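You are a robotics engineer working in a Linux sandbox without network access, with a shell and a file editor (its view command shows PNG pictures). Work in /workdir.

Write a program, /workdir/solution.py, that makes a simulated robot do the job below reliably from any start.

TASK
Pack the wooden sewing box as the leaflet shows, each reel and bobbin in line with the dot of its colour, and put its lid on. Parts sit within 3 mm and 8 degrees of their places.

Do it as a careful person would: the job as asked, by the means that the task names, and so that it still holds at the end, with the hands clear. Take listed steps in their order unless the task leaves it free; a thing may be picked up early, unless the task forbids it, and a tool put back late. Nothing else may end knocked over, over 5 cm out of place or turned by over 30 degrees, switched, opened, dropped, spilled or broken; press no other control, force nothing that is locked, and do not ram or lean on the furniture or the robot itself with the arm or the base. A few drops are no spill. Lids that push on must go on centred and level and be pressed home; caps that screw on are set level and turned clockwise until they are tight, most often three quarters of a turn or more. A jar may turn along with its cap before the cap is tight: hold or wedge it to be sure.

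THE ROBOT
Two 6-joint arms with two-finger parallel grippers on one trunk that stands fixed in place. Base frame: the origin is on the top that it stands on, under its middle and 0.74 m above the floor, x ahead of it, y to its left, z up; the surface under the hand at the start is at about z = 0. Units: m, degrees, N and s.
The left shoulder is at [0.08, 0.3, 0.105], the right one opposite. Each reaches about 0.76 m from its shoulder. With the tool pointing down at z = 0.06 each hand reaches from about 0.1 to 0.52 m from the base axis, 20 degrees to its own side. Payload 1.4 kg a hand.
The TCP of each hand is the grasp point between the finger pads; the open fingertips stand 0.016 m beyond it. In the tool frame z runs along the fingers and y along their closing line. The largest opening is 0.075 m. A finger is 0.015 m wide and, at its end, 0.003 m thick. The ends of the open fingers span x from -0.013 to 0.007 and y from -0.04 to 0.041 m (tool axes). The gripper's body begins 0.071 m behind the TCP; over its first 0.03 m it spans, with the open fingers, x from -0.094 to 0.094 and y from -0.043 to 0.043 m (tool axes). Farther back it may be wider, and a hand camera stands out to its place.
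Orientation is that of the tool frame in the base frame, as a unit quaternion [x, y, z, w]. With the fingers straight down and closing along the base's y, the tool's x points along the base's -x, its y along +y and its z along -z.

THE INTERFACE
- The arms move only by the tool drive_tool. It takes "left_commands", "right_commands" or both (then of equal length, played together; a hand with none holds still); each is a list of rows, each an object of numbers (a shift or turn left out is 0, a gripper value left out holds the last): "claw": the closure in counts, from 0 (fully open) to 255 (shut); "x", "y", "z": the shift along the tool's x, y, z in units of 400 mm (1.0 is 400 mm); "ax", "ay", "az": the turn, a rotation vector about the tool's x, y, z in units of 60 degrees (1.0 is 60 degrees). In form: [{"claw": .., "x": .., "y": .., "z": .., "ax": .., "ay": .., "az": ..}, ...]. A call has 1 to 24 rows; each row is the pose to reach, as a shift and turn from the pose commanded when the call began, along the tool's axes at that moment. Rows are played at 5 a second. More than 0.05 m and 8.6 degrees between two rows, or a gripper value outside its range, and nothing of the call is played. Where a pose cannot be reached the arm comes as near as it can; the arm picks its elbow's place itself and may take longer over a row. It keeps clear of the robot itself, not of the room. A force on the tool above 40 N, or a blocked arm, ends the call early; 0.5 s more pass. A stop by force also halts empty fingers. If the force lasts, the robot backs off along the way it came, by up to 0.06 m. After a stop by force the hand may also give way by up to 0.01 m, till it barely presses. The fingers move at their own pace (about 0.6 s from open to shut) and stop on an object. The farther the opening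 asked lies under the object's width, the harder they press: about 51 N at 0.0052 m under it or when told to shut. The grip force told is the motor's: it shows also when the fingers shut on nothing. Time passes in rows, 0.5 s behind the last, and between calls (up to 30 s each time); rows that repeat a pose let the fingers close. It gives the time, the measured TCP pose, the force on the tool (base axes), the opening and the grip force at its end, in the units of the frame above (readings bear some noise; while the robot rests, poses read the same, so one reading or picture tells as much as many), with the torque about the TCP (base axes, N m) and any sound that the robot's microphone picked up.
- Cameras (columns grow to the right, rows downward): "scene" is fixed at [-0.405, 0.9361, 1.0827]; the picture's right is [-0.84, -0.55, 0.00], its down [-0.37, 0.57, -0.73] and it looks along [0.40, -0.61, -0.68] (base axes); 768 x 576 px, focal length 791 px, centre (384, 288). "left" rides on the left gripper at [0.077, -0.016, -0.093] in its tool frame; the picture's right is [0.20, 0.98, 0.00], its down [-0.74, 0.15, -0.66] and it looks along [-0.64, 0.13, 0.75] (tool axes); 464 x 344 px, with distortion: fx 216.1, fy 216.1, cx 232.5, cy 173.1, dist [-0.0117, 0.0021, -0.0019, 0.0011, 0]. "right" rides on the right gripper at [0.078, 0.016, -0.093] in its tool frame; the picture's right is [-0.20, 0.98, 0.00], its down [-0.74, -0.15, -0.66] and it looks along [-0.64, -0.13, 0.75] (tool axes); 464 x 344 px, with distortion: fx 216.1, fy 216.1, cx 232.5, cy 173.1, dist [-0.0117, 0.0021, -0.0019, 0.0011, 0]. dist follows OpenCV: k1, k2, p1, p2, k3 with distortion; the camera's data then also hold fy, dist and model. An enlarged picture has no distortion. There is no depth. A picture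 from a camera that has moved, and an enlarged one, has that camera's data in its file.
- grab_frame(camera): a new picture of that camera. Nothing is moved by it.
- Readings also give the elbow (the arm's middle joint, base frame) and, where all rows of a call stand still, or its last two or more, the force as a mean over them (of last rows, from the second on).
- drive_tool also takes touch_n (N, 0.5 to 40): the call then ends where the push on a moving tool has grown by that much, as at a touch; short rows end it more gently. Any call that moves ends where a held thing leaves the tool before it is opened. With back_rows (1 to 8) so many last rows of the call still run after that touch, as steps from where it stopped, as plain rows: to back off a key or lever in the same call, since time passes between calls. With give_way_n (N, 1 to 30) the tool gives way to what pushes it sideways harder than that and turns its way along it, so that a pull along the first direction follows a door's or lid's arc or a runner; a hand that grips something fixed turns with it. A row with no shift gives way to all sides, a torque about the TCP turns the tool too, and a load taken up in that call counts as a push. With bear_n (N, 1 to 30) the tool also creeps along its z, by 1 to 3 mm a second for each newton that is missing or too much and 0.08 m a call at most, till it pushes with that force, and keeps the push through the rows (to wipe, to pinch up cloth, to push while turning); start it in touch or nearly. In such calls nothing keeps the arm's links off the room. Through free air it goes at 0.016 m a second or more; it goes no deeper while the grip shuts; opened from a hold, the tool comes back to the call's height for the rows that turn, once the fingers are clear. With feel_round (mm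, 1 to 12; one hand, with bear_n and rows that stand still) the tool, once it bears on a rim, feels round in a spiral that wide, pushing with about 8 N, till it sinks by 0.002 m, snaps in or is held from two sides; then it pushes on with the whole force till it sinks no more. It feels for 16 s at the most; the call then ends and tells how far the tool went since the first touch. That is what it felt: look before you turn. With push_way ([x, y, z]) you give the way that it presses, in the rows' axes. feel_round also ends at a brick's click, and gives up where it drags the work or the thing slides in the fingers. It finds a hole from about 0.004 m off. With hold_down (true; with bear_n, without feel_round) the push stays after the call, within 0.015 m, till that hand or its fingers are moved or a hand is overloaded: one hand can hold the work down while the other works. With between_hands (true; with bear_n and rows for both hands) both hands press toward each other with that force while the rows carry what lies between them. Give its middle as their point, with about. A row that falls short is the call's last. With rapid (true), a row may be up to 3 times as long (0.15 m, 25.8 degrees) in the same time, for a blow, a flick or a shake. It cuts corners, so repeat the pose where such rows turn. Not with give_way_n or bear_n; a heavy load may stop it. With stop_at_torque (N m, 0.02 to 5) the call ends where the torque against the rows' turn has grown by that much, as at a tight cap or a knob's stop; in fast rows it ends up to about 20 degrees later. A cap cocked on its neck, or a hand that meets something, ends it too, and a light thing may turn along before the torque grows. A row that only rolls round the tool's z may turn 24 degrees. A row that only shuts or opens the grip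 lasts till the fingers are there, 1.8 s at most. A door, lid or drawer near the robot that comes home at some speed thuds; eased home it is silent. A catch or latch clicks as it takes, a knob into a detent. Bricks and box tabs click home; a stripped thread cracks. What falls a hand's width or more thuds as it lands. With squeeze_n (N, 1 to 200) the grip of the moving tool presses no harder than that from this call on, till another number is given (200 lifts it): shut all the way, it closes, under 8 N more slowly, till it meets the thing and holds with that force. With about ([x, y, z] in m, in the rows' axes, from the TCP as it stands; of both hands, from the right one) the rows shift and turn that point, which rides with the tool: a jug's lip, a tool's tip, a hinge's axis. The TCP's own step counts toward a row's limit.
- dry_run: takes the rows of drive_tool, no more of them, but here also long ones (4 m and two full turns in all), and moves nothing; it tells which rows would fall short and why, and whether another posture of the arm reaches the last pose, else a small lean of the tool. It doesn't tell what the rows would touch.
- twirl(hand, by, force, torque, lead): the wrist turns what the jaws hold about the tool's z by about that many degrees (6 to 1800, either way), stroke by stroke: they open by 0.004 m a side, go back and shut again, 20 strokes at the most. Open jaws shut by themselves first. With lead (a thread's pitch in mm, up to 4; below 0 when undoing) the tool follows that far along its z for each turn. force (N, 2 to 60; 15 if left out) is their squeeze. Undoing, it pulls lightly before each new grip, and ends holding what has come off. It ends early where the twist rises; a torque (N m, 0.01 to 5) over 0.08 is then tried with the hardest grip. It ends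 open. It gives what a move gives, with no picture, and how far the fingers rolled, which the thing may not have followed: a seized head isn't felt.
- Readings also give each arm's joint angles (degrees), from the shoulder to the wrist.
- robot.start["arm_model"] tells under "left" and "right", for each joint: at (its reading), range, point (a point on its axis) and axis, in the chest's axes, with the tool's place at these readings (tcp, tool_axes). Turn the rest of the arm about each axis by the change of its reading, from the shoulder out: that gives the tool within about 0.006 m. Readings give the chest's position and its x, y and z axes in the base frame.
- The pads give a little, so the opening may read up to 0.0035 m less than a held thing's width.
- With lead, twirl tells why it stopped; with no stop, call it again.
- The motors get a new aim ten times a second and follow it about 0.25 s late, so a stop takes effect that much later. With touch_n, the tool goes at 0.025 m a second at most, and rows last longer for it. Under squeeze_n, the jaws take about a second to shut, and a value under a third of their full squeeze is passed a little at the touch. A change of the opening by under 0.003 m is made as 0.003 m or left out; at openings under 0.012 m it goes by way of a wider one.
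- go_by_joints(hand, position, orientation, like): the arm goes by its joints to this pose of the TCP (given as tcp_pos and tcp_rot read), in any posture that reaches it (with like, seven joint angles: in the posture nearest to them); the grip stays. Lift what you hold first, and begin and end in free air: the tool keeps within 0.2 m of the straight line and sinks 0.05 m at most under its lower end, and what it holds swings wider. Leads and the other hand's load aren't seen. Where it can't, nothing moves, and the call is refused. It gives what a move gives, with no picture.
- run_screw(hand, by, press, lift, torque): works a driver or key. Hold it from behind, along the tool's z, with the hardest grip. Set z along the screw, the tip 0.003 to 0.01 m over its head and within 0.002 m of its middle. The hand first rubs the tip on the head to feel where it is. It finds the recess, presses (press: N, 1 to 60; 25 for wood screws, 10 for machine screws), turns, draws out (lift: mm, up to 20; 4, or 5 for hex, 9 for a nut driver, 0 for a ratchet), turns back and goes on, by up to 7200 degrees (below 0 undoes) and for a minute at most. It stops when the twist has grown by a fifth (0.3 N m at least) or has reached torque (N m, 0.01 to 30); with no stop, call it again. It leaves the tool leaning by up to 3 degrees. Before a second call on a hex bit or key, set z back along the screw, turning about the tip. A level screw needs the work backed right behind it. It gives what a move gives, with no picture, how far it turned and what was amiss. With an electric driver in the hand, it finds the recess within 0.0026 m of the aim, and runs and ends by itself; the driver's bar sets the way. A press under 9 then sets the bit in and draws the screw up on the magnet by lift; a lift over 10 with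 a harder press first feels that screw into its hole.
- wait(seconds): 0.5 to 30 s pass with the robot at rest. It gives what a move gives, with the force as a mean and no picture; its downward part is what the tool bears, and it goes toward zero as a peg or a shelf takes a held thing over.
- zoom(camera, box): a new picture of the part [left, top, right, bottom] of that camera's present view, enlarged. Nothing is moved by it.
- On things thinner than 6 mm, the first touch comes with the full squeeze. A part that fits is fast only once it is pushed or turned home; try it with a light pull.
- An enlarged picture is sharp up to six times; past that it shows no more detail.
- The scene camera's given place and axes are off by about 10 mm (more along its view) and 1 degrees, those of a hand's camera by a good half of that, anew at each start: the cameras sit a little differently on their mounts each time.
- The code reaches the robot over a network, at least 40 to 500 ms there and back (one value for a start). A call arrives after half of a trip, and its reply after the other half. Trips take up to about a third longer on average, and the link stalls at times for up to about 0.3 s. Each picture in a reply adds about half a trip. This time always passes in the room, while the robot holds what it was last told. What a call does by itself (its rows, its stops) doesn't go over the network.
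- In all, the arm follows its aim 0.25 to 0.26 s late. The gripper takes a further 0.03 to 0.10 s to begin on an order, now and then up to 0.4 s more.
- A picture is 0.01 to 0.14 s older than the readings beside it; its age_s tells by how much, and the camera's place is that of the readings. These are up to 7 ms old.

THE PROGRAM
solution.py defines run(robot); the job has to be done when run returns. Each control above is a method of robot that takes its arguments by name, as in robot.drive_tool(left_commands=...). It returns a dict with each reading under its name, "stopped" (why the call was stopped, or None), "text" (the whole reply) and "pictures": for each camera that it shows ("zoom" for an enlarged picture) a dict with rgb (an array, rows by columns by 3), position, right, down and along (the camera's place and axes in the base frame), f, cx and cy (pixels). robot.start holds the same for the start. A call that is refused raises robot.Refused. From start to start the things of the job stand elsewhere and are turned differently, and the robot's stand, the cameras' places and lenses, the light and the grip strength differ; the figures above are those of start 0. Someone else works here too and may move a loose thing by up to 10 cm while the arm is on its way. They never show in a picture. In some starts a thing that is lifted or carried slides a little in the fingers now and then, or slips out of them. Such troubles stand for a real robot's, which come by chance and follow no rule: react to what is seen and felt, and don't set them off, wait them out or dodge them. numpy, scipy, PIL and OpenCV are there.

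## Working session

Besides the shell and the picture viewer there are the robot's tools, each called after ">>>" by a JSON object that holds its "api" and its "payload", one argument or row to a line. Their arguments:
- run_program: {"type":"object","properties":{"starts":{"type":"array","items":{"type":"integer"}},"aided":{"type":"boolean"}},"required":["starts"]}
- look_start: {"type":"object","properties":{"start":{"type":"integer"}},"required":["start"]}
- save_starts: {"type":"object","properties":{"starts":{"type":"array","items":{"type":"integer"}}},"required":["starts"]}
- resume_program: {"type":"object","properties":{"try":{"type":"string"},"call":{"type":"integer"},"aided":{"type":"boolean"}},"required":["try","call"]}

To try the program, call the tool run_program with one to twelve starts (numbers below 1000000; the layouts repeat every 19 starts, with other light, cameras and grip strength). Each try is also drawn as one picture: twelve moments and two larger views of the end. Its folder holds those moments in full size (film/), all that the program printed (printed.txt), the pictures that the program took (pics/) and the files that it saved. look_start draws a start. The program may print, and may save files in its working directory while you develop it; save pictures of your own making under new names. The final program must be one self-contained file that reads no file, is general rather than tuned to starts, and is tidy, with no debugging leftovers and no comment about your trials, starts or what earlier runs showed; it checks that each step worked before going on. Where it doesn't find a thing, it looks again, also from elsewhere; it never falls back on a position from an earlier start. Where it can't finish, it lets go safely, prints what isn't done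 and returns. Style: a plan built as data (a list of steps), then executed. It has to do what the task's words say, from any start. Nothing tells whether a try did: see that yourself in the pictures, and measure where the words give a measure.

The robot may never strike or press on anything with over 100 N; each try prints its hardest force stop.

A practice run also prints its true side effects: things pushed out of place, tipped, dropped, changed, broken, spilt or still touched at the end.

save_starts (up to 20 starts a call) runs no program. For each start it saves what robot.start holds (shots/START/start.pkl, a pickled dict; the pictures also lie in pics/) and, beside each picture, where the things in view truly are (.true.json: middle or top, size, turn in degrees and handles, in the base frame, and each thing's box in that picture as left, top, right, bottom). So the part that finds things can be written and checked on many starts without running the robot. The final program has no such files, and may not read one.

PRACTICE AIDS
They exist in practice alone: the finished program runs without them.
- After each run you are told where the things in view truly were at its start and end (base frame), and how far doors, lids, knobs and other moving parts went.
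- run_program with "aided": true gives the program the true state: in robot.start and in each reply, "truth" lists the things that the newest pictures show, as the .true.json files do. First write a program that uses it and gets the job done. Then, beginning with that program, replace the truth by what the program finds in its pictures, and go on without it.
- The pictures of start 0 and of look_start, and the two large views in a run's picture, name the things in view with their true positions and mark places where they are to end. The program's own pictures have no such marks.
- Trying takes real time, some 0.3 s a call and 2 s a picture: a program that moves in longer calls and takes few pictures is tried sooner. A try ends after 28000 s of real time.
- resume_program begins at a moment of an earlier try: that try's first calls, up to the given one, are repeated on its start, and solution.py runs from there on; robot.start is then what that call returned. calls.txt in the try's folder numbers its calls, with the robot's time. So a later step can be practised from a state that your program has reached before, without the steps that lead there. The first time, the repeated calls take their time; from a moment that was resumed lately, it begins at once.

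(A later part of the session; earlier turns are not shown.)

View /workdir/v/a.png

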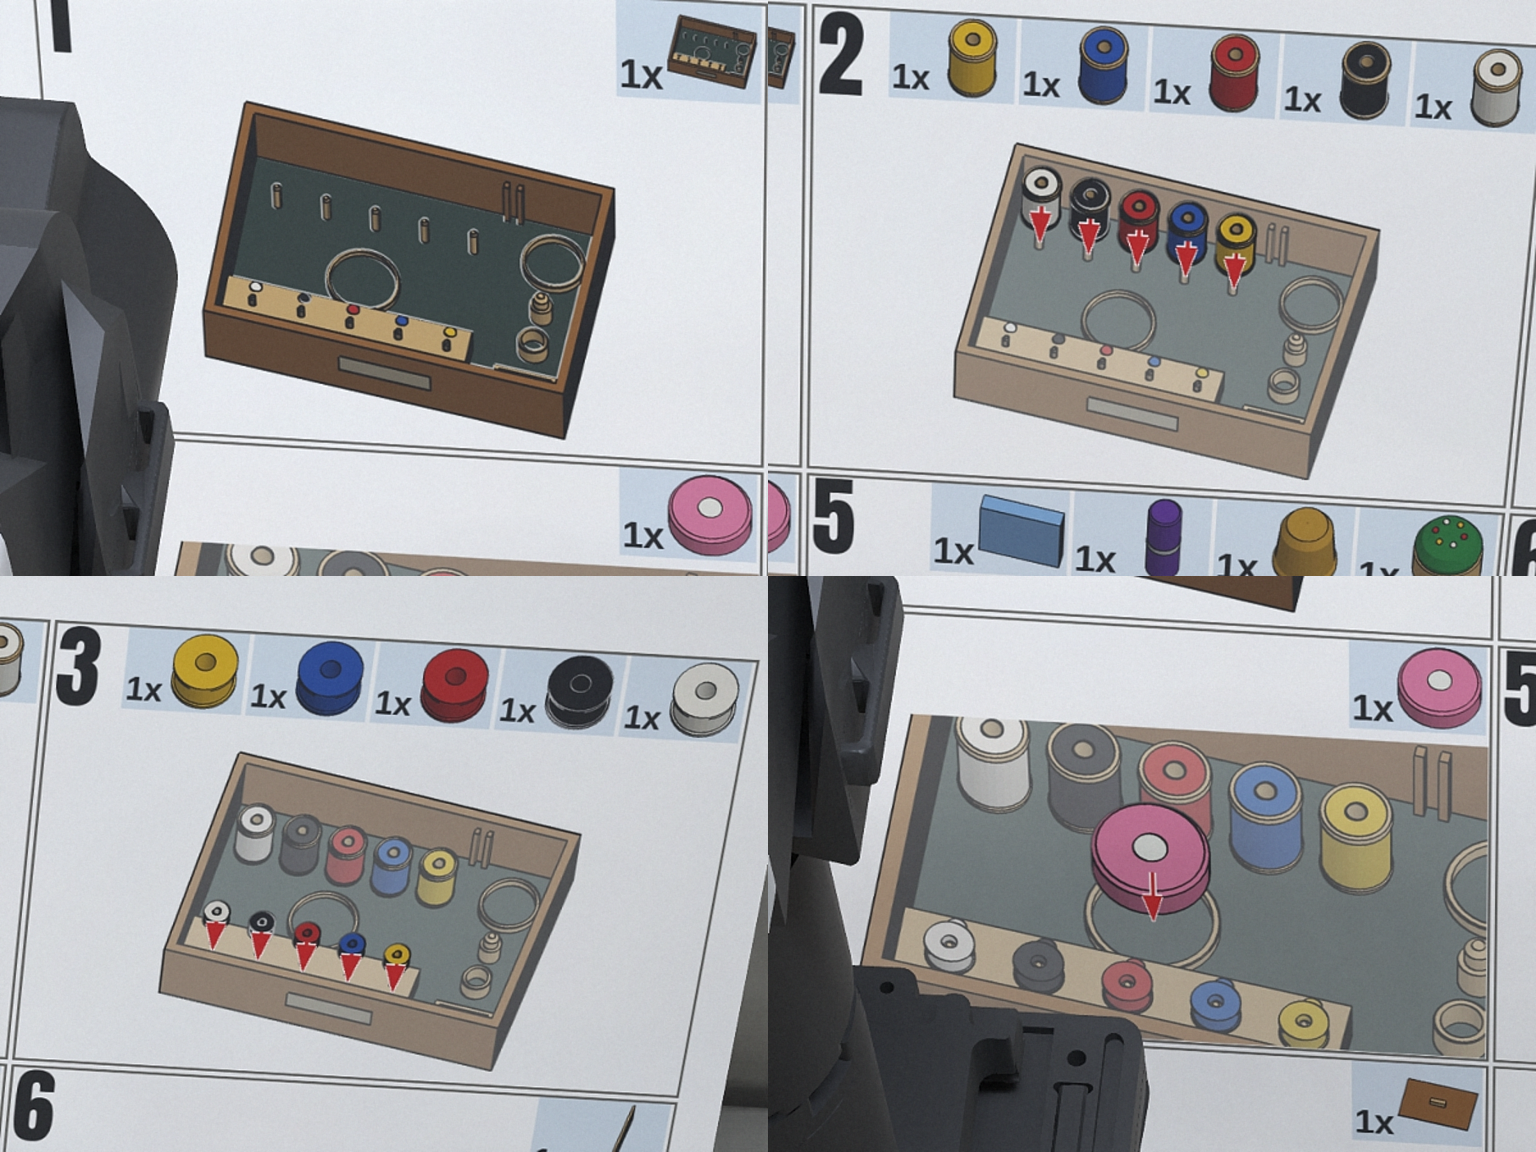

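View /workdir/v/b.png

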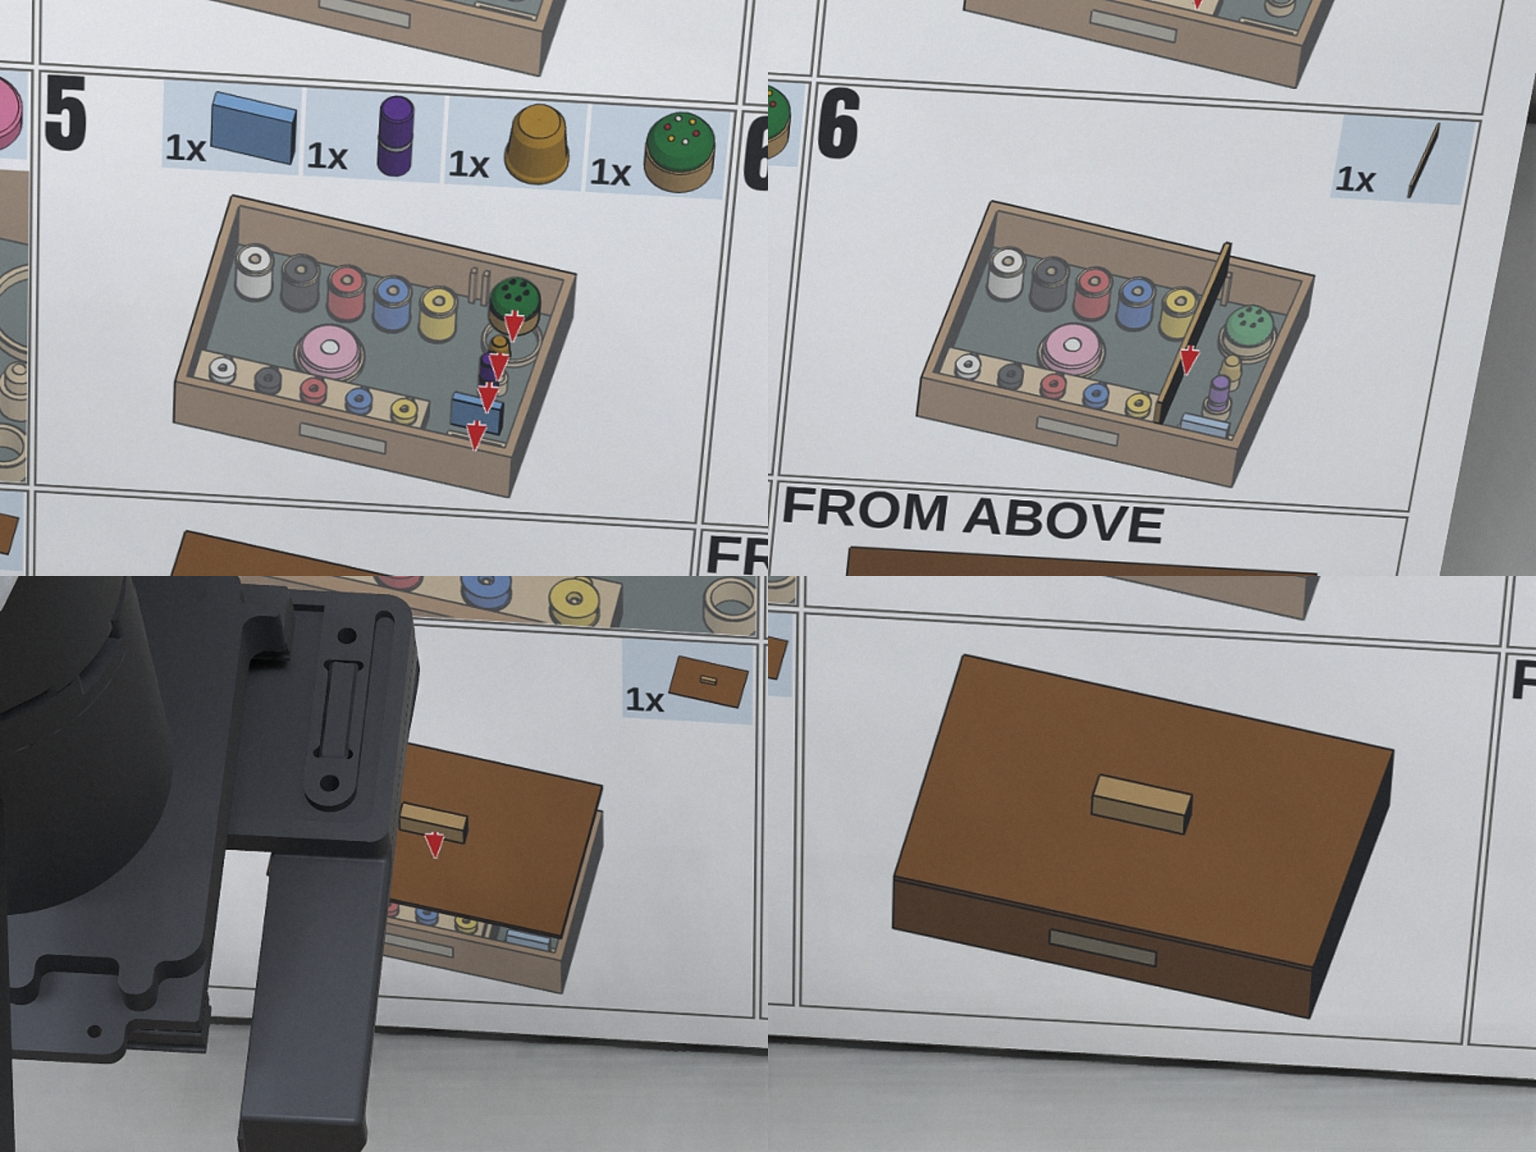

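View /workdir/v/c.png

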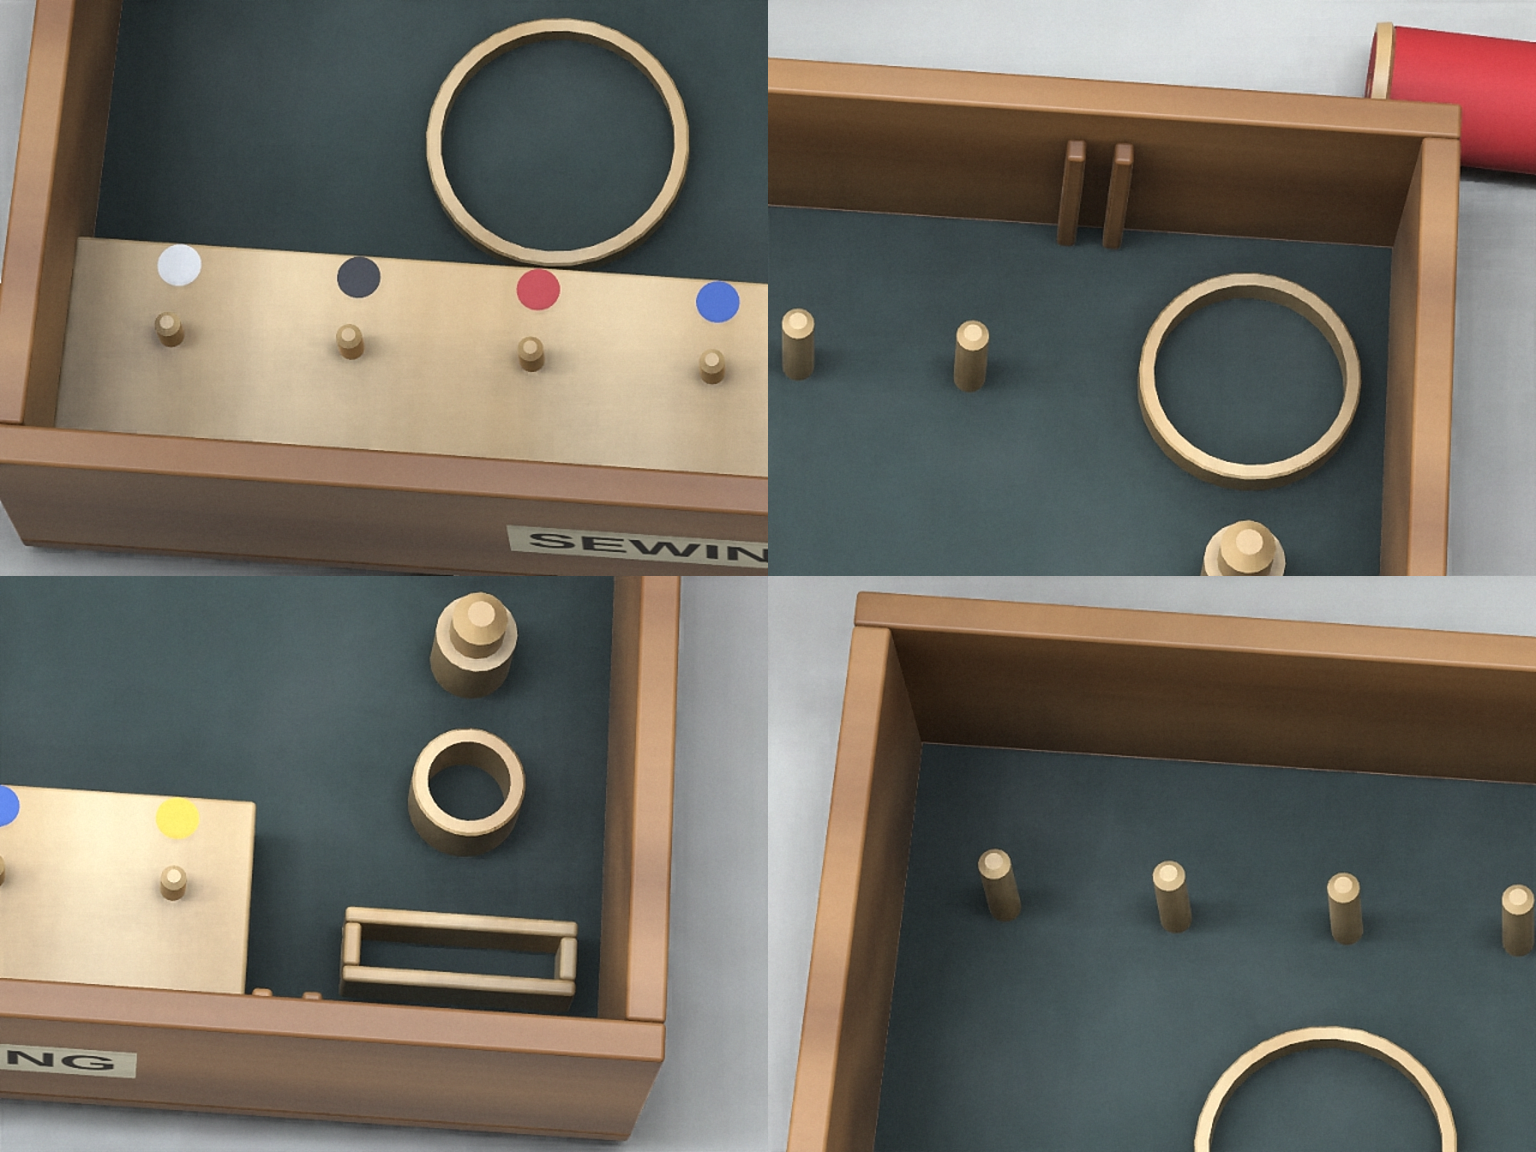

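View /workdir/v/d.png

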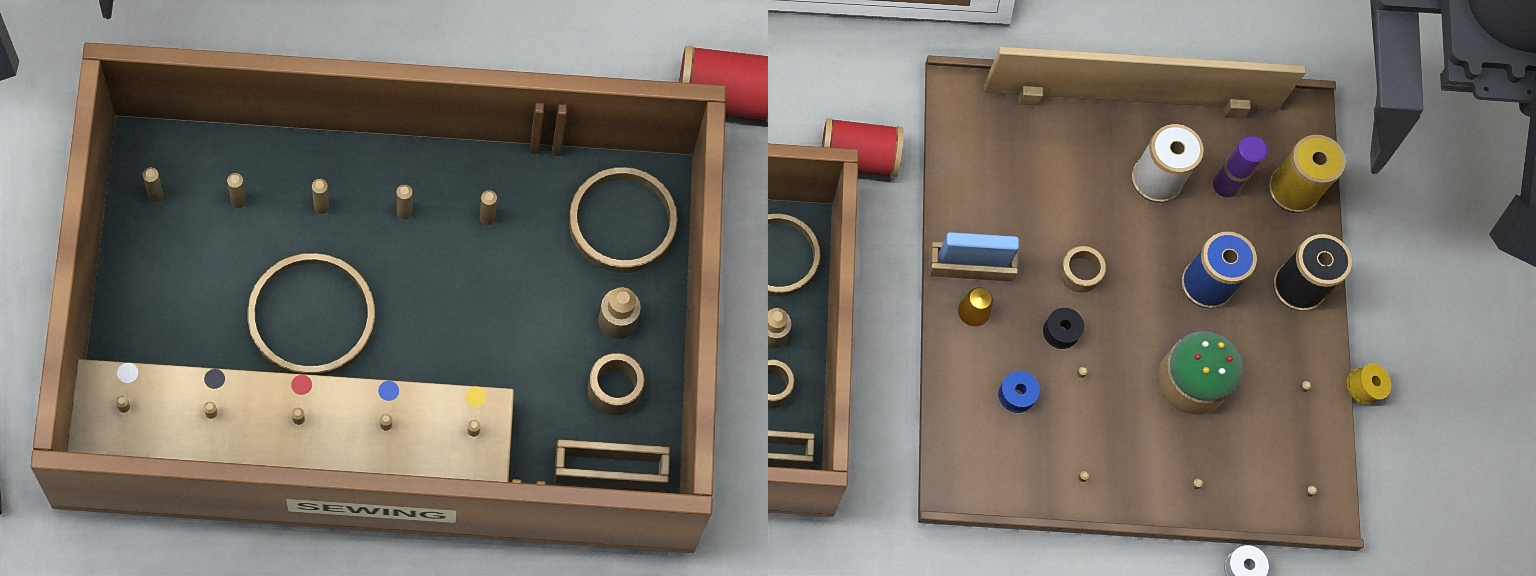

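```bash
cd /workdir; pip list 2>/dev/null | head -40; free -g; python3 -c "
import pickle,numpy as np
np.set_printoptions(precision=4,suppress=True)
from scipy.spatial.transform import Rotation as Ro
for s in [0,1,5,9]:
  d=pickle.load(open(f'shots/{s}/start.pkl','rb'))
  for h in ['left','right']:
    m=d['arm_model'][h]
    P=np.array(m['point']);A=np.array(m['axis']);at=np.radians(m['at'])
    # bring to zero configuration
    ref=np.radians([0,0,0,90,0,90,0])
    T=np.eye(4);Ps=[];As=[]
    for i in range(7):
        Ps.append(T[:3,:3]@P[i]+T[:3,3]);As.append(T[:3,:3]@A[i])
        if i==2: continue
        R=Ro.from_rotvec(A[i]/np.linalg.norm(A[i])*(ref[i]-at[i])).as_matrix()
        E=np.eye(4);E[:3,:3]=R;E[:3,3]=P[i]-R@P[i];T=T@E
    print(s,h,m['range'] if s==0 else '');print(np.c_[np.array(Ps),np.array(As)][[0,1,3,4,5,6]] if s<2 else '')
    print(T[:3,:3]@m['tcp']+T[:3,3],(T[:3,:3]@np.array(m['tool_axes']).T).T.round(3).tolist())
    R=Ro.from_quat(d[h+'_tcp_rot']).as_matrix();p=d['pictures'][h]
    print(' cam',R.T@(p['position']-d[h+'_tcp_pos']),R.T@p['right'],R.T@p['along'],p['f'],p['cx'],p['cy'],p['dist'],d['chest position'])
"
```

```text
               total        used        free      shared  buff/cache   available
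Mem:               3           0           3           0           0           3
Swap:              0           0           0
0 left [[-148.0, 173.0], [-88.0, 118.0], [0.0, 0.0], [2.0, 175.0], [-88.0, 88.0], [2.0, 178.0], [-118.0, 118.0]]
[[ 0.06    0.3    -0.0409  0.      0.     -1.    ]
 [ 0.08    0.2999  0.      0.0001  1.      0.    ]
 [ 0.08    0.3     0.2641  0.0001  1.      0.    ]
 [ 0.325   0.2999  0.3241  0.0001  1.      0.    ]
 [ 0.399   0.3     0.3635  0.     -0.      1.    ]
 [ 0.4343  0.3     0.324  -1.      0.      0.0001]]
[0.5654 0.2999 0.28  ] [[-0.0, -0.0, -1.0], [0.0, 1.0, -0.0], [1.0, -0.0, -0.0]]
 cam [ 0.075 -0.016 -0.093] [ 0.201   0.9796 -0.0012] [-0.643   0.1329  0.7542] 216.1 232.5 173.1 [-0.0117  0.0021 -0.0019  0.0011  0.    ] [0.0, 0.0001, 0.1051]
0 right [[-148.0, 173.0], [-88.0, 118.0], [0.0, 0.0], [2.0, 175.0], [-88.0, 88.0], [2.0, 178.0], [-118.0, 118.0]]
[[ 0.06   -0.3    -0.0409  0.      0.      1.    ]
 [ 0.08   -0.2999  0.      0.0001  1.      0.    ]
 [ 0.08   -0.3     0.2641  0.0001  1.      0.    ]
 [ 0.325  -0.3     0.324   0.0001  1.     -0.    ]
 [ 0.3989 -0.3     0.3635 -0.     -0.     -1.    ]
 [ 0.4342 -0.3     0.324   1.     -0.      0.    ]]
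[ 0.5652 -0.3     0.28  ] [[0.0, -0.0, -1.0], [-0.0, 1.0, -0.0], [1.0, -0.0, 0.0]]
 cam [ 0.0777  0.0163 -0.0929] [-0.2047  0.9789 -0.0002] [-0.6434 -0.1344  0.7536] 216.1 232.5 173.1 [-0.0117  0.0021 -0.0019  0.0011  0.    ] [0.0, 0.0001, 0.1051]
1 left 
[[ 0.06    0.3    -0.0409  0.      0.     -1.    ]
 [ 0.08    0.2999 -0.      0.0001  1.      0.    ]
 [ 0.0799  0.2999  0.264   0.0001  1.      0.    ]
 [ 0.325   0.2999  0.324   0.0001  1.      0.    ]
 [ 0.399   0.3     0.3635 -0.     -0.      1.    ]
 [ 0.4344  0.3     0.3239 -1.      0.     -0.0001]]
[0.5654 0.3    0.28  ] [[0.0, 0.0, -1.0], [0.0, 1.0, -0.0], [1.0, -0.0, 0.0]]
 cam [ 0.0752 -0.0159 -0.0928] [ 0.2022  0.9793 -0.0001] [-0.6446  0.1332  0.7529] 216.1 232.5 173.1 [-0.0117  0.0021 -0.0019  0.0011  0.    ] [-0.0002, -0.0, 0.1051]
1 right 
[[ 0.06   -0.3    -0.0409  0.      0.      1.    ]
 [ 0.08   -0.3     0.     -0.0001  1.      0.    ]
 [ 0.08   -0.2999  0.2641 -0.0001  1.     -0.    ]
 [ 0.325  -0.3     0.324  -0.0001  1.      0.    ]
 [ 0.399  -0.3     0.3635 -0.0001 -0.     -1.    ]
 [ 0.4343 -0.3     0.324   1.      0.0001 -0.0001]]
[ 0.5653 -0.2999  0.2799] [[-0.0, 0.0, -1.0], [-0.0, 1.0, 0.0], [1.0, 0.0, -0.0]]
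 cam [ 0.0774  0.0161 -0.0931] [-0.2025  0.9793  0.0015] [-0.6427 -0.1341  0.7543] 216.1 232.5 173.1 [-0.0117  0.0021 -0.0019  0.0011  0.    ] [-0.0002, -0.0, 0.1051]
5 left 

[0.5653 0.3    0.28  ] [[-0.0, -0.0, -1.0], [-0.0, 1.0, -0.0], [1.0, 0.0, -0.0]]
 cam [ 0.075  -0.0158 -0.0927] [ 0.2038  0.979  -0.0009] [-0.6439  0.1347  0.7533] 216.1 232.5 173.1 [-0.0117  0.0021 -0.0019  0.0011  0.    ] [0.0001, 0.0001, 0.1051]
5 right 

[ 0.5653 -0.3     0.2801] [[-0.0, 0.0, -1.0], [-0.0, 1.0, 0.0], [1.0, 0.0, -0.0]]
 cam [ 0.0773  0.0159 -0.0932] [-0.2028  0.9792 -0.0015] [-0.6436 -0.1321  0.7539] 216.1 232.5 173.1 [-0.0117  0.0021 -0.0019  0.0011  0.    ] [0.0001, 0.0001, 0.1051]
9 left 

[0.5652 0.3    0.28  ] [[0.0, 0.0, -1.0], [-0.0, 1.0, 0.0], [1.0, 0.0, 0.0]]
 cam [ 0.0751 -0.0163 -0.0927] [ 0.2023  0.9793 -0.001 ] [-0.6427  0.1336  0.7545] 216.1 232.5 173.1 [-0.0117  0.0021 -0.0019  0.0011  0.    ] [-0.0001, 0.0001, 0.1049]
9 right 

[ 0.5653 -0.3     0.2799] [[0.0, 0.0, -1.0], [0.0, 1.0, 0.0], [1.0, -0.0, 0.0]]
 cam [ 0.0777  0.0159 -0.0931] [-0.2038  0.979  -0.0011] [-0.6444 -0.1334  0.753 ] 216.1 232.5 173.1 [-0.0117  0.0021 -0.0019  0.0011  0.    ] [-0.0001, 0.0001, 0.1049]
```

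```bash
cd /workdir; mkdir -p src; cat > src/kin.py <<'E'
import numpy as np
from scipy.spatial.transform import Rotation as Ro
SIDE={'left':1.0,'right':-1.0}
LO=np.radians([-148,-88,2,-88,-88,-118]); HI=np.radians([148,118,175,88,88,118])
def rz(a):
    c,s=np.cos(a),np.sin(a); return np.array([[c,-s,0],[s,c,0],[0,0,1.]])
def ry(a):
    c,s=np.cos(a),np.sin(a); return np.array([[c,0,s],[0,1.,0],[-s,0,c]])
def rx(a):
    c,s=np.cos(a),np.sin(a); return np.array([[1.,0,0],[0,c,-s],[0,s,c]])
def pose(R=None,p=(0,0,0)):
    T=np.eye(4)
    if R is not None: T[:3,:3]=R
    T[:3,3]=p; return T
def inv(T):
    return pose(T[:3,:3].T,-T[:3,:3].T@T[:3,3])
TOOL=np.array([[0,0,1.],[0,1,0],[-1,0,0]])
def links(h,q):
    F=[pose(rz(q[0]),(0.06,0.3*SIDE[h],0.105))]
    for R,p in ((ry(q[1]),(0.02,0,0)),(ry(q[2]-np.pi/2),(0,0,0.264)),(ry(q[3]),(0.245,0,0.06)),(rz(q[4]),(0.074,0,0)),(rx(q[5]),(0,0,0)),(TOOL,(0.1663,0,-0.044))):
        F.append(F[-1]@pose(R,p))
    return F
def fk(h,q): return links(h,q)[-1]
def ik(h,T):
    R=T[:3,:3]@TOOL.T
    W=T[:3,3]-R@(0.1663,0,-0.044)-(0.06,0.3*SIDE[h],0.105)
    q0=np.arctan2(W[1],W[0]); R=rz(-q0)@R
    q4=np.arcsin(np.clip(R[1,0],-1,1)); th=np.arctan2(-R[2,0],R[0,0]); q5=np.arctan2(-R[1,2],R[1,1])
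    x=np.hypot(W[0],W[1])-0.02-0.074*np.cos(th); z=W[2]+0.074*np.sin(th)
    a,b=0.264,np.hypot(0.245,0.06); d=np.hypot(x,z)
    c=(d*d-a*a-b*b)/(2*a*b)
    if abs(c)>=1: return None
    e=np.arccos(c)
    q1=np.arctan2(x,z)-np.arctan2(b*np.sin(e),a+b*c); q2=e+np.arctan2(0.06,0.245)
    return np.array([q0,q1,q2,th-q1-q2+np.pi/2,q4,q5])
def ok(q,m=0): return q is not None and (q>LO+np.radians(m)).all() and (q<HI-np.radians(m)).all()
DOWN=np.diag([-1.,1,-1])
def tool(p,yaw=0,tilt=0):
    return pose(rz(np.radians(yaw))@ry(-np.radians(tilt))@DOWN,p)
E
cat > t.py <<'E'
import sys; sys.path.insert(0,'src')
from kin import *
import pickle
np.set_printoptions(precision=3,suppress=True,linewidth=150)
d=pickle.load(open('shots/0/start.pkl','rb'))
for h in SIDE:
    T=pose(Ro.from_quat(d[h+'_tcp_rot']).as_matrix(),d[h+'_tcp_pos']); q=ik(h,T); print(np.degrees(q),d[h+'_joint angles'],np.abs(fk(h,q)-T).max())
for tilt in (-20,-10,0,10,20,30):
  for yaw in (0,60,90,115):
    s=''
    for z in (0.02,0.06,0.1,0.13,0.16):
        rs=[r for r in np.arange(0.05,0.7,0.005) if ok(ik('left',tool((0.06+r,0.3,z),yaw,tilt)),2)]
        s+=f' z{z}: '+(f'{min(rs):.3f}-{max(rs):.3f}' if rs else '     -     ')
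    print(tilt,yaw,s)
E
python3 t.py
```

```text
[-0.447 25.638 77.088 78.303 -0.352 -0.444] [0.4, 25.7, 0.0, 77.0, 78.3, 89.7, 0.4] 1.1102230246251565e-16
[ 0.341 26.602 73.883 81.46   0.355  0.335] [0.4, 26.6, 0.0, 74.0, 81.4, 89.7, 0.4] 3.3306690738754696e-16
-20 0  z0.02: 0.050-0.345 z0.06: 0.050-0.300 z0.1: 0.065-0.225 z0.13:      -      z0.16:      -     
-20 60  z0.02: 0.050-0.415 z0.06: 0.050-0.385 z0.1: 0.070-0.330 z0.13: 0.175-0.235 z0.16:      -     
-20 90  z0.02: 0.050-0.495 z0.06: 0.050-0.475 z0.1: 0.085-0.440 z0.13: 0.140-0.400 z0.16: 0.225-0.320
-20 115  z0.02: 0.050-0.560 z0.06: 0.050-0.545 z0.1: 0.100-0.520 z0.13: 0.135-0.500 z0.16: 0.175-0.465
-10 0  z0.02: 0.050-0.405 z0.06: 0.050-0.375 z0.1: 0.050-0.325 z0.13: 0.120-0.255 z0.16:      -     
-10 60  z0.02: 0.050-0.450 z0.06: 0.050-0.425 z0.1: 0.065-0.380 z0.13: 0.120-0.330 z0.16:      -     
-10 90  z0.02: 0.050-0.500 z0.06: 0.050-0.480 z0.1: 0.080-0.445 z0.13: 0.125-0.405 z0.16: 0.200-0.340
-10 115  z0.02: 0.050-0.540 z0.06: 0.050-0.525 z0.1: 0.095-0.495 z0.13: 0.135-0.465 z0.16: 0.180-0.420
0 0  z0.02: 0.050-0.460 z0.06: 0.050-0.440 z0.1: 0.050-0.405 z0.13: 0.085-0.365 z0.16: 0.150-0.300
0 60  z0.02: 0.050-0.480 z0.06: 0.050-0.460 z0.1: 0.060-0.425 z0.13: 0.100-0.385 z0.16: 0.170-0.320
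0 90  z0.02: 0.050-0.505 z0.06: 0.050-0.480 z0.1: 0.080-0.445 z0.13: 0.120-0.405 z0.16: 0.190-0.340
0 115  z0.02: 0.050-0.520 z0.06: 0.055-0.500 z0.1: 0.100-0.465 z0.13: 0.140-0.425 z0.16: 0.210-0.360
10 0  z0.02: 0.050-0.505 z0.06: 0.050-0.490 z0.1: 0.050-0.470 z0.13: 0.070-0.445 z0.16: 0.105-0.410
10 60  z0.02: 0.050-0.505 z0.06: 0.050-0.490 z0.1: 0.060-0.460 z0.13: 0.095-0.425 z0.16: 0.140-0.380
10 90  z0.02: 0.050-0.505 z0.06: 0.050-0.480 z0.1: 0.090-0.445 z0.13: 0.130-0.400 z0.16: 0.200-0.330
10 115  z0.02: 0.050-0.495 z0.06: 0.070-0.465 z0.1: 0.115-0.425 z0.13: 0.170-0.370 z0.16:      -     
20 0  z0.02: 0.050-0.550 z0.06: 0.050-0.535 z0.1: 0.050-0.520 z0.13: 0.060-0.500 z0.16: 0.080-0.480
20 60  z0.02: 0.050-0.530 z0.06: 0.055-0.515 z0.1: 0.075-0.490 z0.13: 0.100-0.465 z0.16: 0.135-0.430
20 90  z0.02: 0.050-0.500 z0.06: 0.070-0.475 z0.1: 0.110-0.435 z0.13: 0.150-0.395 z0.16: 0.250-0.295
20 115  z0.02:      -      z0.06:      -      z0.1:      -      z0.13:      -      z0.16:      -     
30 0  z0.02: 0.060-0.595 z0.06: 0.050-0.580 z0.1: 0.050-0.565 z0.13: 0.050-0.550 z0.16: 0.065-0.530
30 60  z0.02: 0.055-0.550 z0.06: 0.075-0.535 z0.1: 0.100-0.515 z0.13: 0.120-0.495 z0.16: 0.145-0.470
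30 90  z0.02: 0.110-0.495 z0.06: 0.110-0.465 z0.1: 0.135-0.425 z0.13: 0.190-0.370 z0.16:      -     
30 115  z0.02:      -      z0.06:      -      z0.1:      -      z0.13:      -      z0.16:      -     
```

```bash
cd /workdir; cat > src/dev.py <<'E'
import pickle, time, os
from kin import *
np.set_printoptions(precision=4,suppress=True,linewidth=160)
def read(r,h): return pose(Ro.from_quat(r[h+'_tcp_rot']).as_matrix(),r[h+'_tcp_pos'])
def row(T0,T,claw=None):
    D=inv(T0)@T; v=Ro.from_matrix(D[:3,:3]).as_rotvec(degrees=True)/60; s=D[:3,3]/0.4
    d=dict(x=float(s[0]),y=float(s[1]),z=float(s[2]),ax=float(v[0]),ay=float(v[1]),az=float(v[2]))
    if claw is not None: d['claw']=claw
    return d
class Arm:
    def __init__(s,robot,h):
        s.r=robot;s.h=h;s.last=robot.start;s.cmd=read(robot.start,h);s.log=[]
    def sync(s,T):
        r=s.r.go_by_joints(hand=s.h,position=T[:3,3].tolist(),orientation=Ro.from_matrix(T[:3,:3]).as_quat().tolist())
        s.cmd=T;s.last=r;return r
    def play(s,Ts,claw=None,**k):
        for i in range(0,len(Ts),24):
            c=Ts[i:i+24]
            r=s.r.drive_tool(**{s.h+'_commands':[row(s.cmd,T,claw) for T in c]},**k)
            s.cmd=c[-1];s.last=r
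            if r['stopped'] or 'out of reach' in r['text']: print('STOP',r['text'])
        return r
    def jmove(s,T,extra=[],**k):
        a=ik(s.h,s.cmd);b=ik(s.h,T)
        n=1
        while True:
            Ts=[fk(s.h,a+(b-a)*i/n) for i in range(n+1)]
            if all(np.linalg.norm(A[:3,3]-B[:3,3])<0.04 and Ro.from_matrix(A[:3,:3].T@B[:3,:3]).magnitude()<0.14 for A,B in zip(Ts,Ts[1:])): break
            n+=1
        return s.play(Ts[1:]+extra,**k)
    def T(s): return read(s.last,s.h)
    def err(s):
        T=s.T();return np.r_[(T[:3,3]-s.cmd[:3,3])*1000,np.degrees(ik(s.h,T)-ik(s.h,s.cmd))].round(2)
E
cat > solution.py <<'E'
import sys,os; sys.path.insert(0,'/workdir/src')
print(os.getcwd())
from dev import *
def run(robot):
    L=Arm(robot,'left'); R=Arm(robot,'right'); out=[]
    t=time.time()
    print(L.sync(tool((0.33,0.2,0.13),-20,10))['text']); print(L.err(),time.time()-t)
    print(R.sync(tool((0.25,-0.3,0.13),0,0))['text']); print(R.err())
    T0=L.cmd.copy()
    for ax in range(3):
        for d in [1,2,3,4,5,6,8,10,9,8,7,6,5,4,2,0,-2,-4,0]:
            T=T0.copy();T[ax,3]+=d*0.001;t=time.time();r=L.play([T]);print(ax,d,((L.T()[:3,3]-T0[:3,3])*1000).round(1),L.err()[3:],r['left_contact_force'],r['time'],round(time.time()-t,2))
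    r=robot.wait(seconds=2);L.last=r;print(L.err())
    rng=np.random.default_rng(0);n=0
    while n<30:
        T=tool((rng.uniform(.25,.42),rng.uniform(0.03,.28),rng.uniform(.11,.17)),rng.uniform(-130,100),rng.uniform(-10,25))
        T=T@pose(rx(rng.uniform(-.15,.15)))
        if not ok(ik('left',T),4): continue
        n+=1;t=time.time()
        L.jmove(T);e=L.err();t1=time.time()
        r=robot.grab_frame(camera='left');t2=time.time()
        z=robot.zoom(camera='left',box=[0,0,464,344]) if n<4 else None
        print(n,e,(read(r,'left')[:3,3]-L.T()[:3,3]) if 'left_tcp_pos' in r else None,L.last['left_contact_force'],round(t1-t,2),round(t2-t1,2),round(time.time()-t2,2))
        out.append(dict(cmd=L.cmd,T=L.T(),pic=r['pictures']['left'],z=z and z['pictures']['zoom']))
        if n<9:
            p=robot.start['pictures']['scene'];d=(T@[-0.02,0,-0.05,1])[:3]-p['position'];u=p['cx']+p['f']*(d@p['right'])/(d@p['along']);v=p['cy']+p['f']*(d@p['down'])/(d@p['along'])
            out[-1]['scene']=robot.zoom(camera='scene',box=[int(u-100),max(0,int(v-75)),int(u+100),int(v+75)])['pictures']['zoom']
    pickle.dump(out,open('cal1.pkl','wb'))
E
```

```text
(no output)
```

>>> {"api": "run_program", "payload": {
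  "starts": [5]
}}

```text
start 5: the program ran to its end; ended at 140 s after 131 calls; force stops 0; side effects: none; picture: runs/004_start5/film.png
truly, at the start (base frame, m): wooden sewing box middle [0.32, 0.138, 0.034], turned -90.0 degrees; cotton reel middle [0.436, -0.179, 0.028], turned -93.0 degrees; plastic bobbin middle [0.211, -0.222, 0.006], turned -73.0 degrees; cotton reel middle [0.375, -0.258, 0.028], turned -90.0 degrees; plastic bobbin middle [0.339, -0.123, 0.012], turned -90.0 degrees; cotton reel middle [0.44, -0.007, 0.015], turned -3.0 degrees; plastic bobbin middle [0.096, -0.171, 0.006], turned -87.0 degrees; cotton reel middle [0.373, -0.206, 0.028], turned -90.0 degrees; plastic bobbin middle [0.3, -0.098, 0.012], turned 85.0 degrees; cotton reel middle [0.435, -0.258, 0.028], turned -90.0 degrees; plastic bobbin middle [0.319, -0.293, 0.009], turned -74.0 degrees; pink tape measure middle [0.09, -0.044, 0.009], turned 8.0 degrees; green pincushion middle [0.315, -0.196, 0.026], turned -90.0 degrees; brass thimble middle [0.348, -0.074, 0.017], turned 174.0 degrees; purple needle tube middle [0.435, -0.219, 0.032], turned -31.0 degrees; blue marking chalk middle [0.375, -0.072, 0.026], turned -90.0 degrees
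truly, at the end (base frame, m): wooden sewing box middle [0.32, 0.138, 0.034], turned -90.0 degrees; cotton reel middle [0.436, -0.179, 0.028], turned -93.0 degrees; plastic bobbin middle [0.211, -0.222, 0.006], turned -73.0 degrees; cotton reel middle [0.375, -0.258, 0.028], turned -90.0 degrees; plastic bobbin middle [0.339, -0.123, 0.012], turned -90.0 degrees; cotton reel middle [0.44, -0.007, 0.015], turned -3.0 degrees; plastic bobbin middle [0.096, -0.171, 0.006], turned -87.0 degrees; cotton reel middle [0.373, -0.206, 0.028], turned -90.0 degrees; plastic bobbin middle [0.3, -0.098, 0.012], turned 85.0 degrees; cotton reel middle [0.435, -0.258, 0.028], turned -90.0 degrees; plastic bobbin middle [0.319, -0.293, 0.009], turned -74.0 degrees; pink tape measure middle [0.09, -0.044, 0.009], turned 8.0 degrees; green pincushion middle [0.315, -0.196, 0.026], turned -90.0 degrees; brass thimble middle [0.348, -0.074, 0.017], turned 174.0 degrees; purple needle tube middle [0.435, -0.219, 0.032], turned -31.0 degrees; blue marking chalk middle [0.375, -0.072, 0.026], turned -90.0 degrees
-0.9, 2.0] 2.24 0.43 0.0
5 [ 0.87  0.62  0.8   0.25 -0.23  0.15 -0.27 -0.2   0.09] None [2.6, -0.5, 1.3] 3.15 0.67 0.0
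6 [ 0.12  0.24  0.67  0.03  0.1  -0.23  0.21  0.04  0.09] None [0.5, -1.6, 0.9] 4.03 0.53 0.0
7 [ 0.43  0.27  0.95  0.19 -0.45  0.38 -0.43 -0.25  0.09] None [-3.1, 2.3, -1.9] 2.3 0.46 0.0
8 [ 0.34  0.35 -0.69 -0.18  0.31 -0.18  0.11  0.46 -0.2 ] None [1.7, -0.9, -0.3] 1.7 0.56 0.0
9 [ 0.08  0.19  0.94  0.15 -0.62  0.72 -0.66 -0.31  0.08] None [-5.5, 2.2, -2.6] 1.61 0.56 0.0
10 [-0.49 -0.32 -0.77 -0.16  0.3  -0.16  0.26  0.14  0.12] None [2.7, -0.4, 2.5] 3.65 0.59 0.0
11 [-1.46  0.62  0.82  0.18 -0.33  0.16  0.2  -0.22 -0.17] None [-0.5, -1.0, -0.3] 2.6 0.55 0.0
12 [ 0.28 -1.18  0.03 -0.22 -0.12  0.13 -0.24  0.14 -0.41] None [-1.7, 0.5, -0.7] 2.21 0.47 0.0
13 [ 2.31  0.6   0.84  0.19  0.24 -0.33 -0.15  0.24 -0.15] None [2.3, -1.1, 0.6] 3.27 0.57 0.0
14 [ 0.15 -0.09 -0.15 -0.15 -0.65  0.89 -0.9   0.3   0.21] None [-2.7, 0.4, -2.2] 1.18 0.45 0.0
15 [-0.38 -0.47  1.33  0.06 -0.16 -0.06  0.05 -0.32 -0.1 ] None [-3.7, 3.5, -1.8] 2.15 0.52 0.0
16 [-0.05 -0.62 -1.41 -0.2   0.34 -0.14  0.13  0.17  0.19] None [2.6, -1.1, 1.1] 1.26 0.62 0.0
17 [ 0.46 -0.15  0.74  0.01 -0.1  -0.01 -0.12 -0.    0.01] None [-1.4, 0.8, 0.4] 1.64 0.45 0.0
18 [-0.01 -0.29 -0.18 -0.1   0.3  -0.25  0.21  0.02  0.32] None [2.6, -0.2, 1.7] 1.68 0.52 0.0
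19 [-0.29  0.14 -1.02 -0.03 -0.23  0.44 -0.36  0.07 -0.31] None [-1.0, 1.3, -1.1] 1.41 0.67 0.0
20 [-0.02 -0.49  1.33 -0.1  -0.48  0.42 -0.45  0.1  -0.  ] None [-4.3, 3.1, -1.9] 1.45 0.53 0.0
21 [ 1.36 -0.66 -1.18 -0.21  0.14  0.06 -0.38  0.21 -0.17] None [1.5, -0.7, -0.2] 1.52 0.44 0.0
22 [-1.51  1.63  0.42  0.03 -0.33  0.34  0.07  0.31 -0.27] None [-1.4, 0.2, -0.5] 4.68 0.52 0.0
23 [ 2.07 -1.02 -0.27  0.26  0.18 -0.1  -0.39 -0.43  0.05] None [2.8, -0.5, 0.0] 5.89 0.58 0.0
24 [-0.13  0.3   0.25  0.14 -0.51  0.65 -0.55 -0.16 -0.26] None [-1.5, 1.7, -1.3] 3.46 0.73 0.0
25 [-0.87 -1.49  0.27 -0.08  0.3  -0.27  0.28 -0.48  0.18] None [1.0, -1.7, 1.5] 2.36 0.54 0.0
26 [-0.1  -0.45 -1.56 -0.13  0.21  0.17 -0.1   0.07 -0.22] None [1.2, -1.1, 1.4] 2.5 0.52 0.0
27 [-0.27 -0.62 -0.12 -0.05 -0.29  0.37 -0.38 -0.15  0.19] None [-0.9, 0.1, 0.2] 2.51 0.64 0.0
28 [-1.88  1.7  -3.53  0.18  0.39  0.16  0.42  0.03 -0.05] None [-2.4, 0.7, -1.1] 2.63 0.55 0.0
29 [ 1.77 -0.09 -1.05 -0.06  0.45 -0.24 -0.14  0.28 -0.25] None [2.8, -0.4, 2.0] 1.86 0.52 0.0
30 [ 1.61 -1.16 -0.28  0.18  0.35 -0.33 -0.13 -0.26 -0.01] None [1.9, -2.1, 1.6] 2.53 0.58 0.0
```

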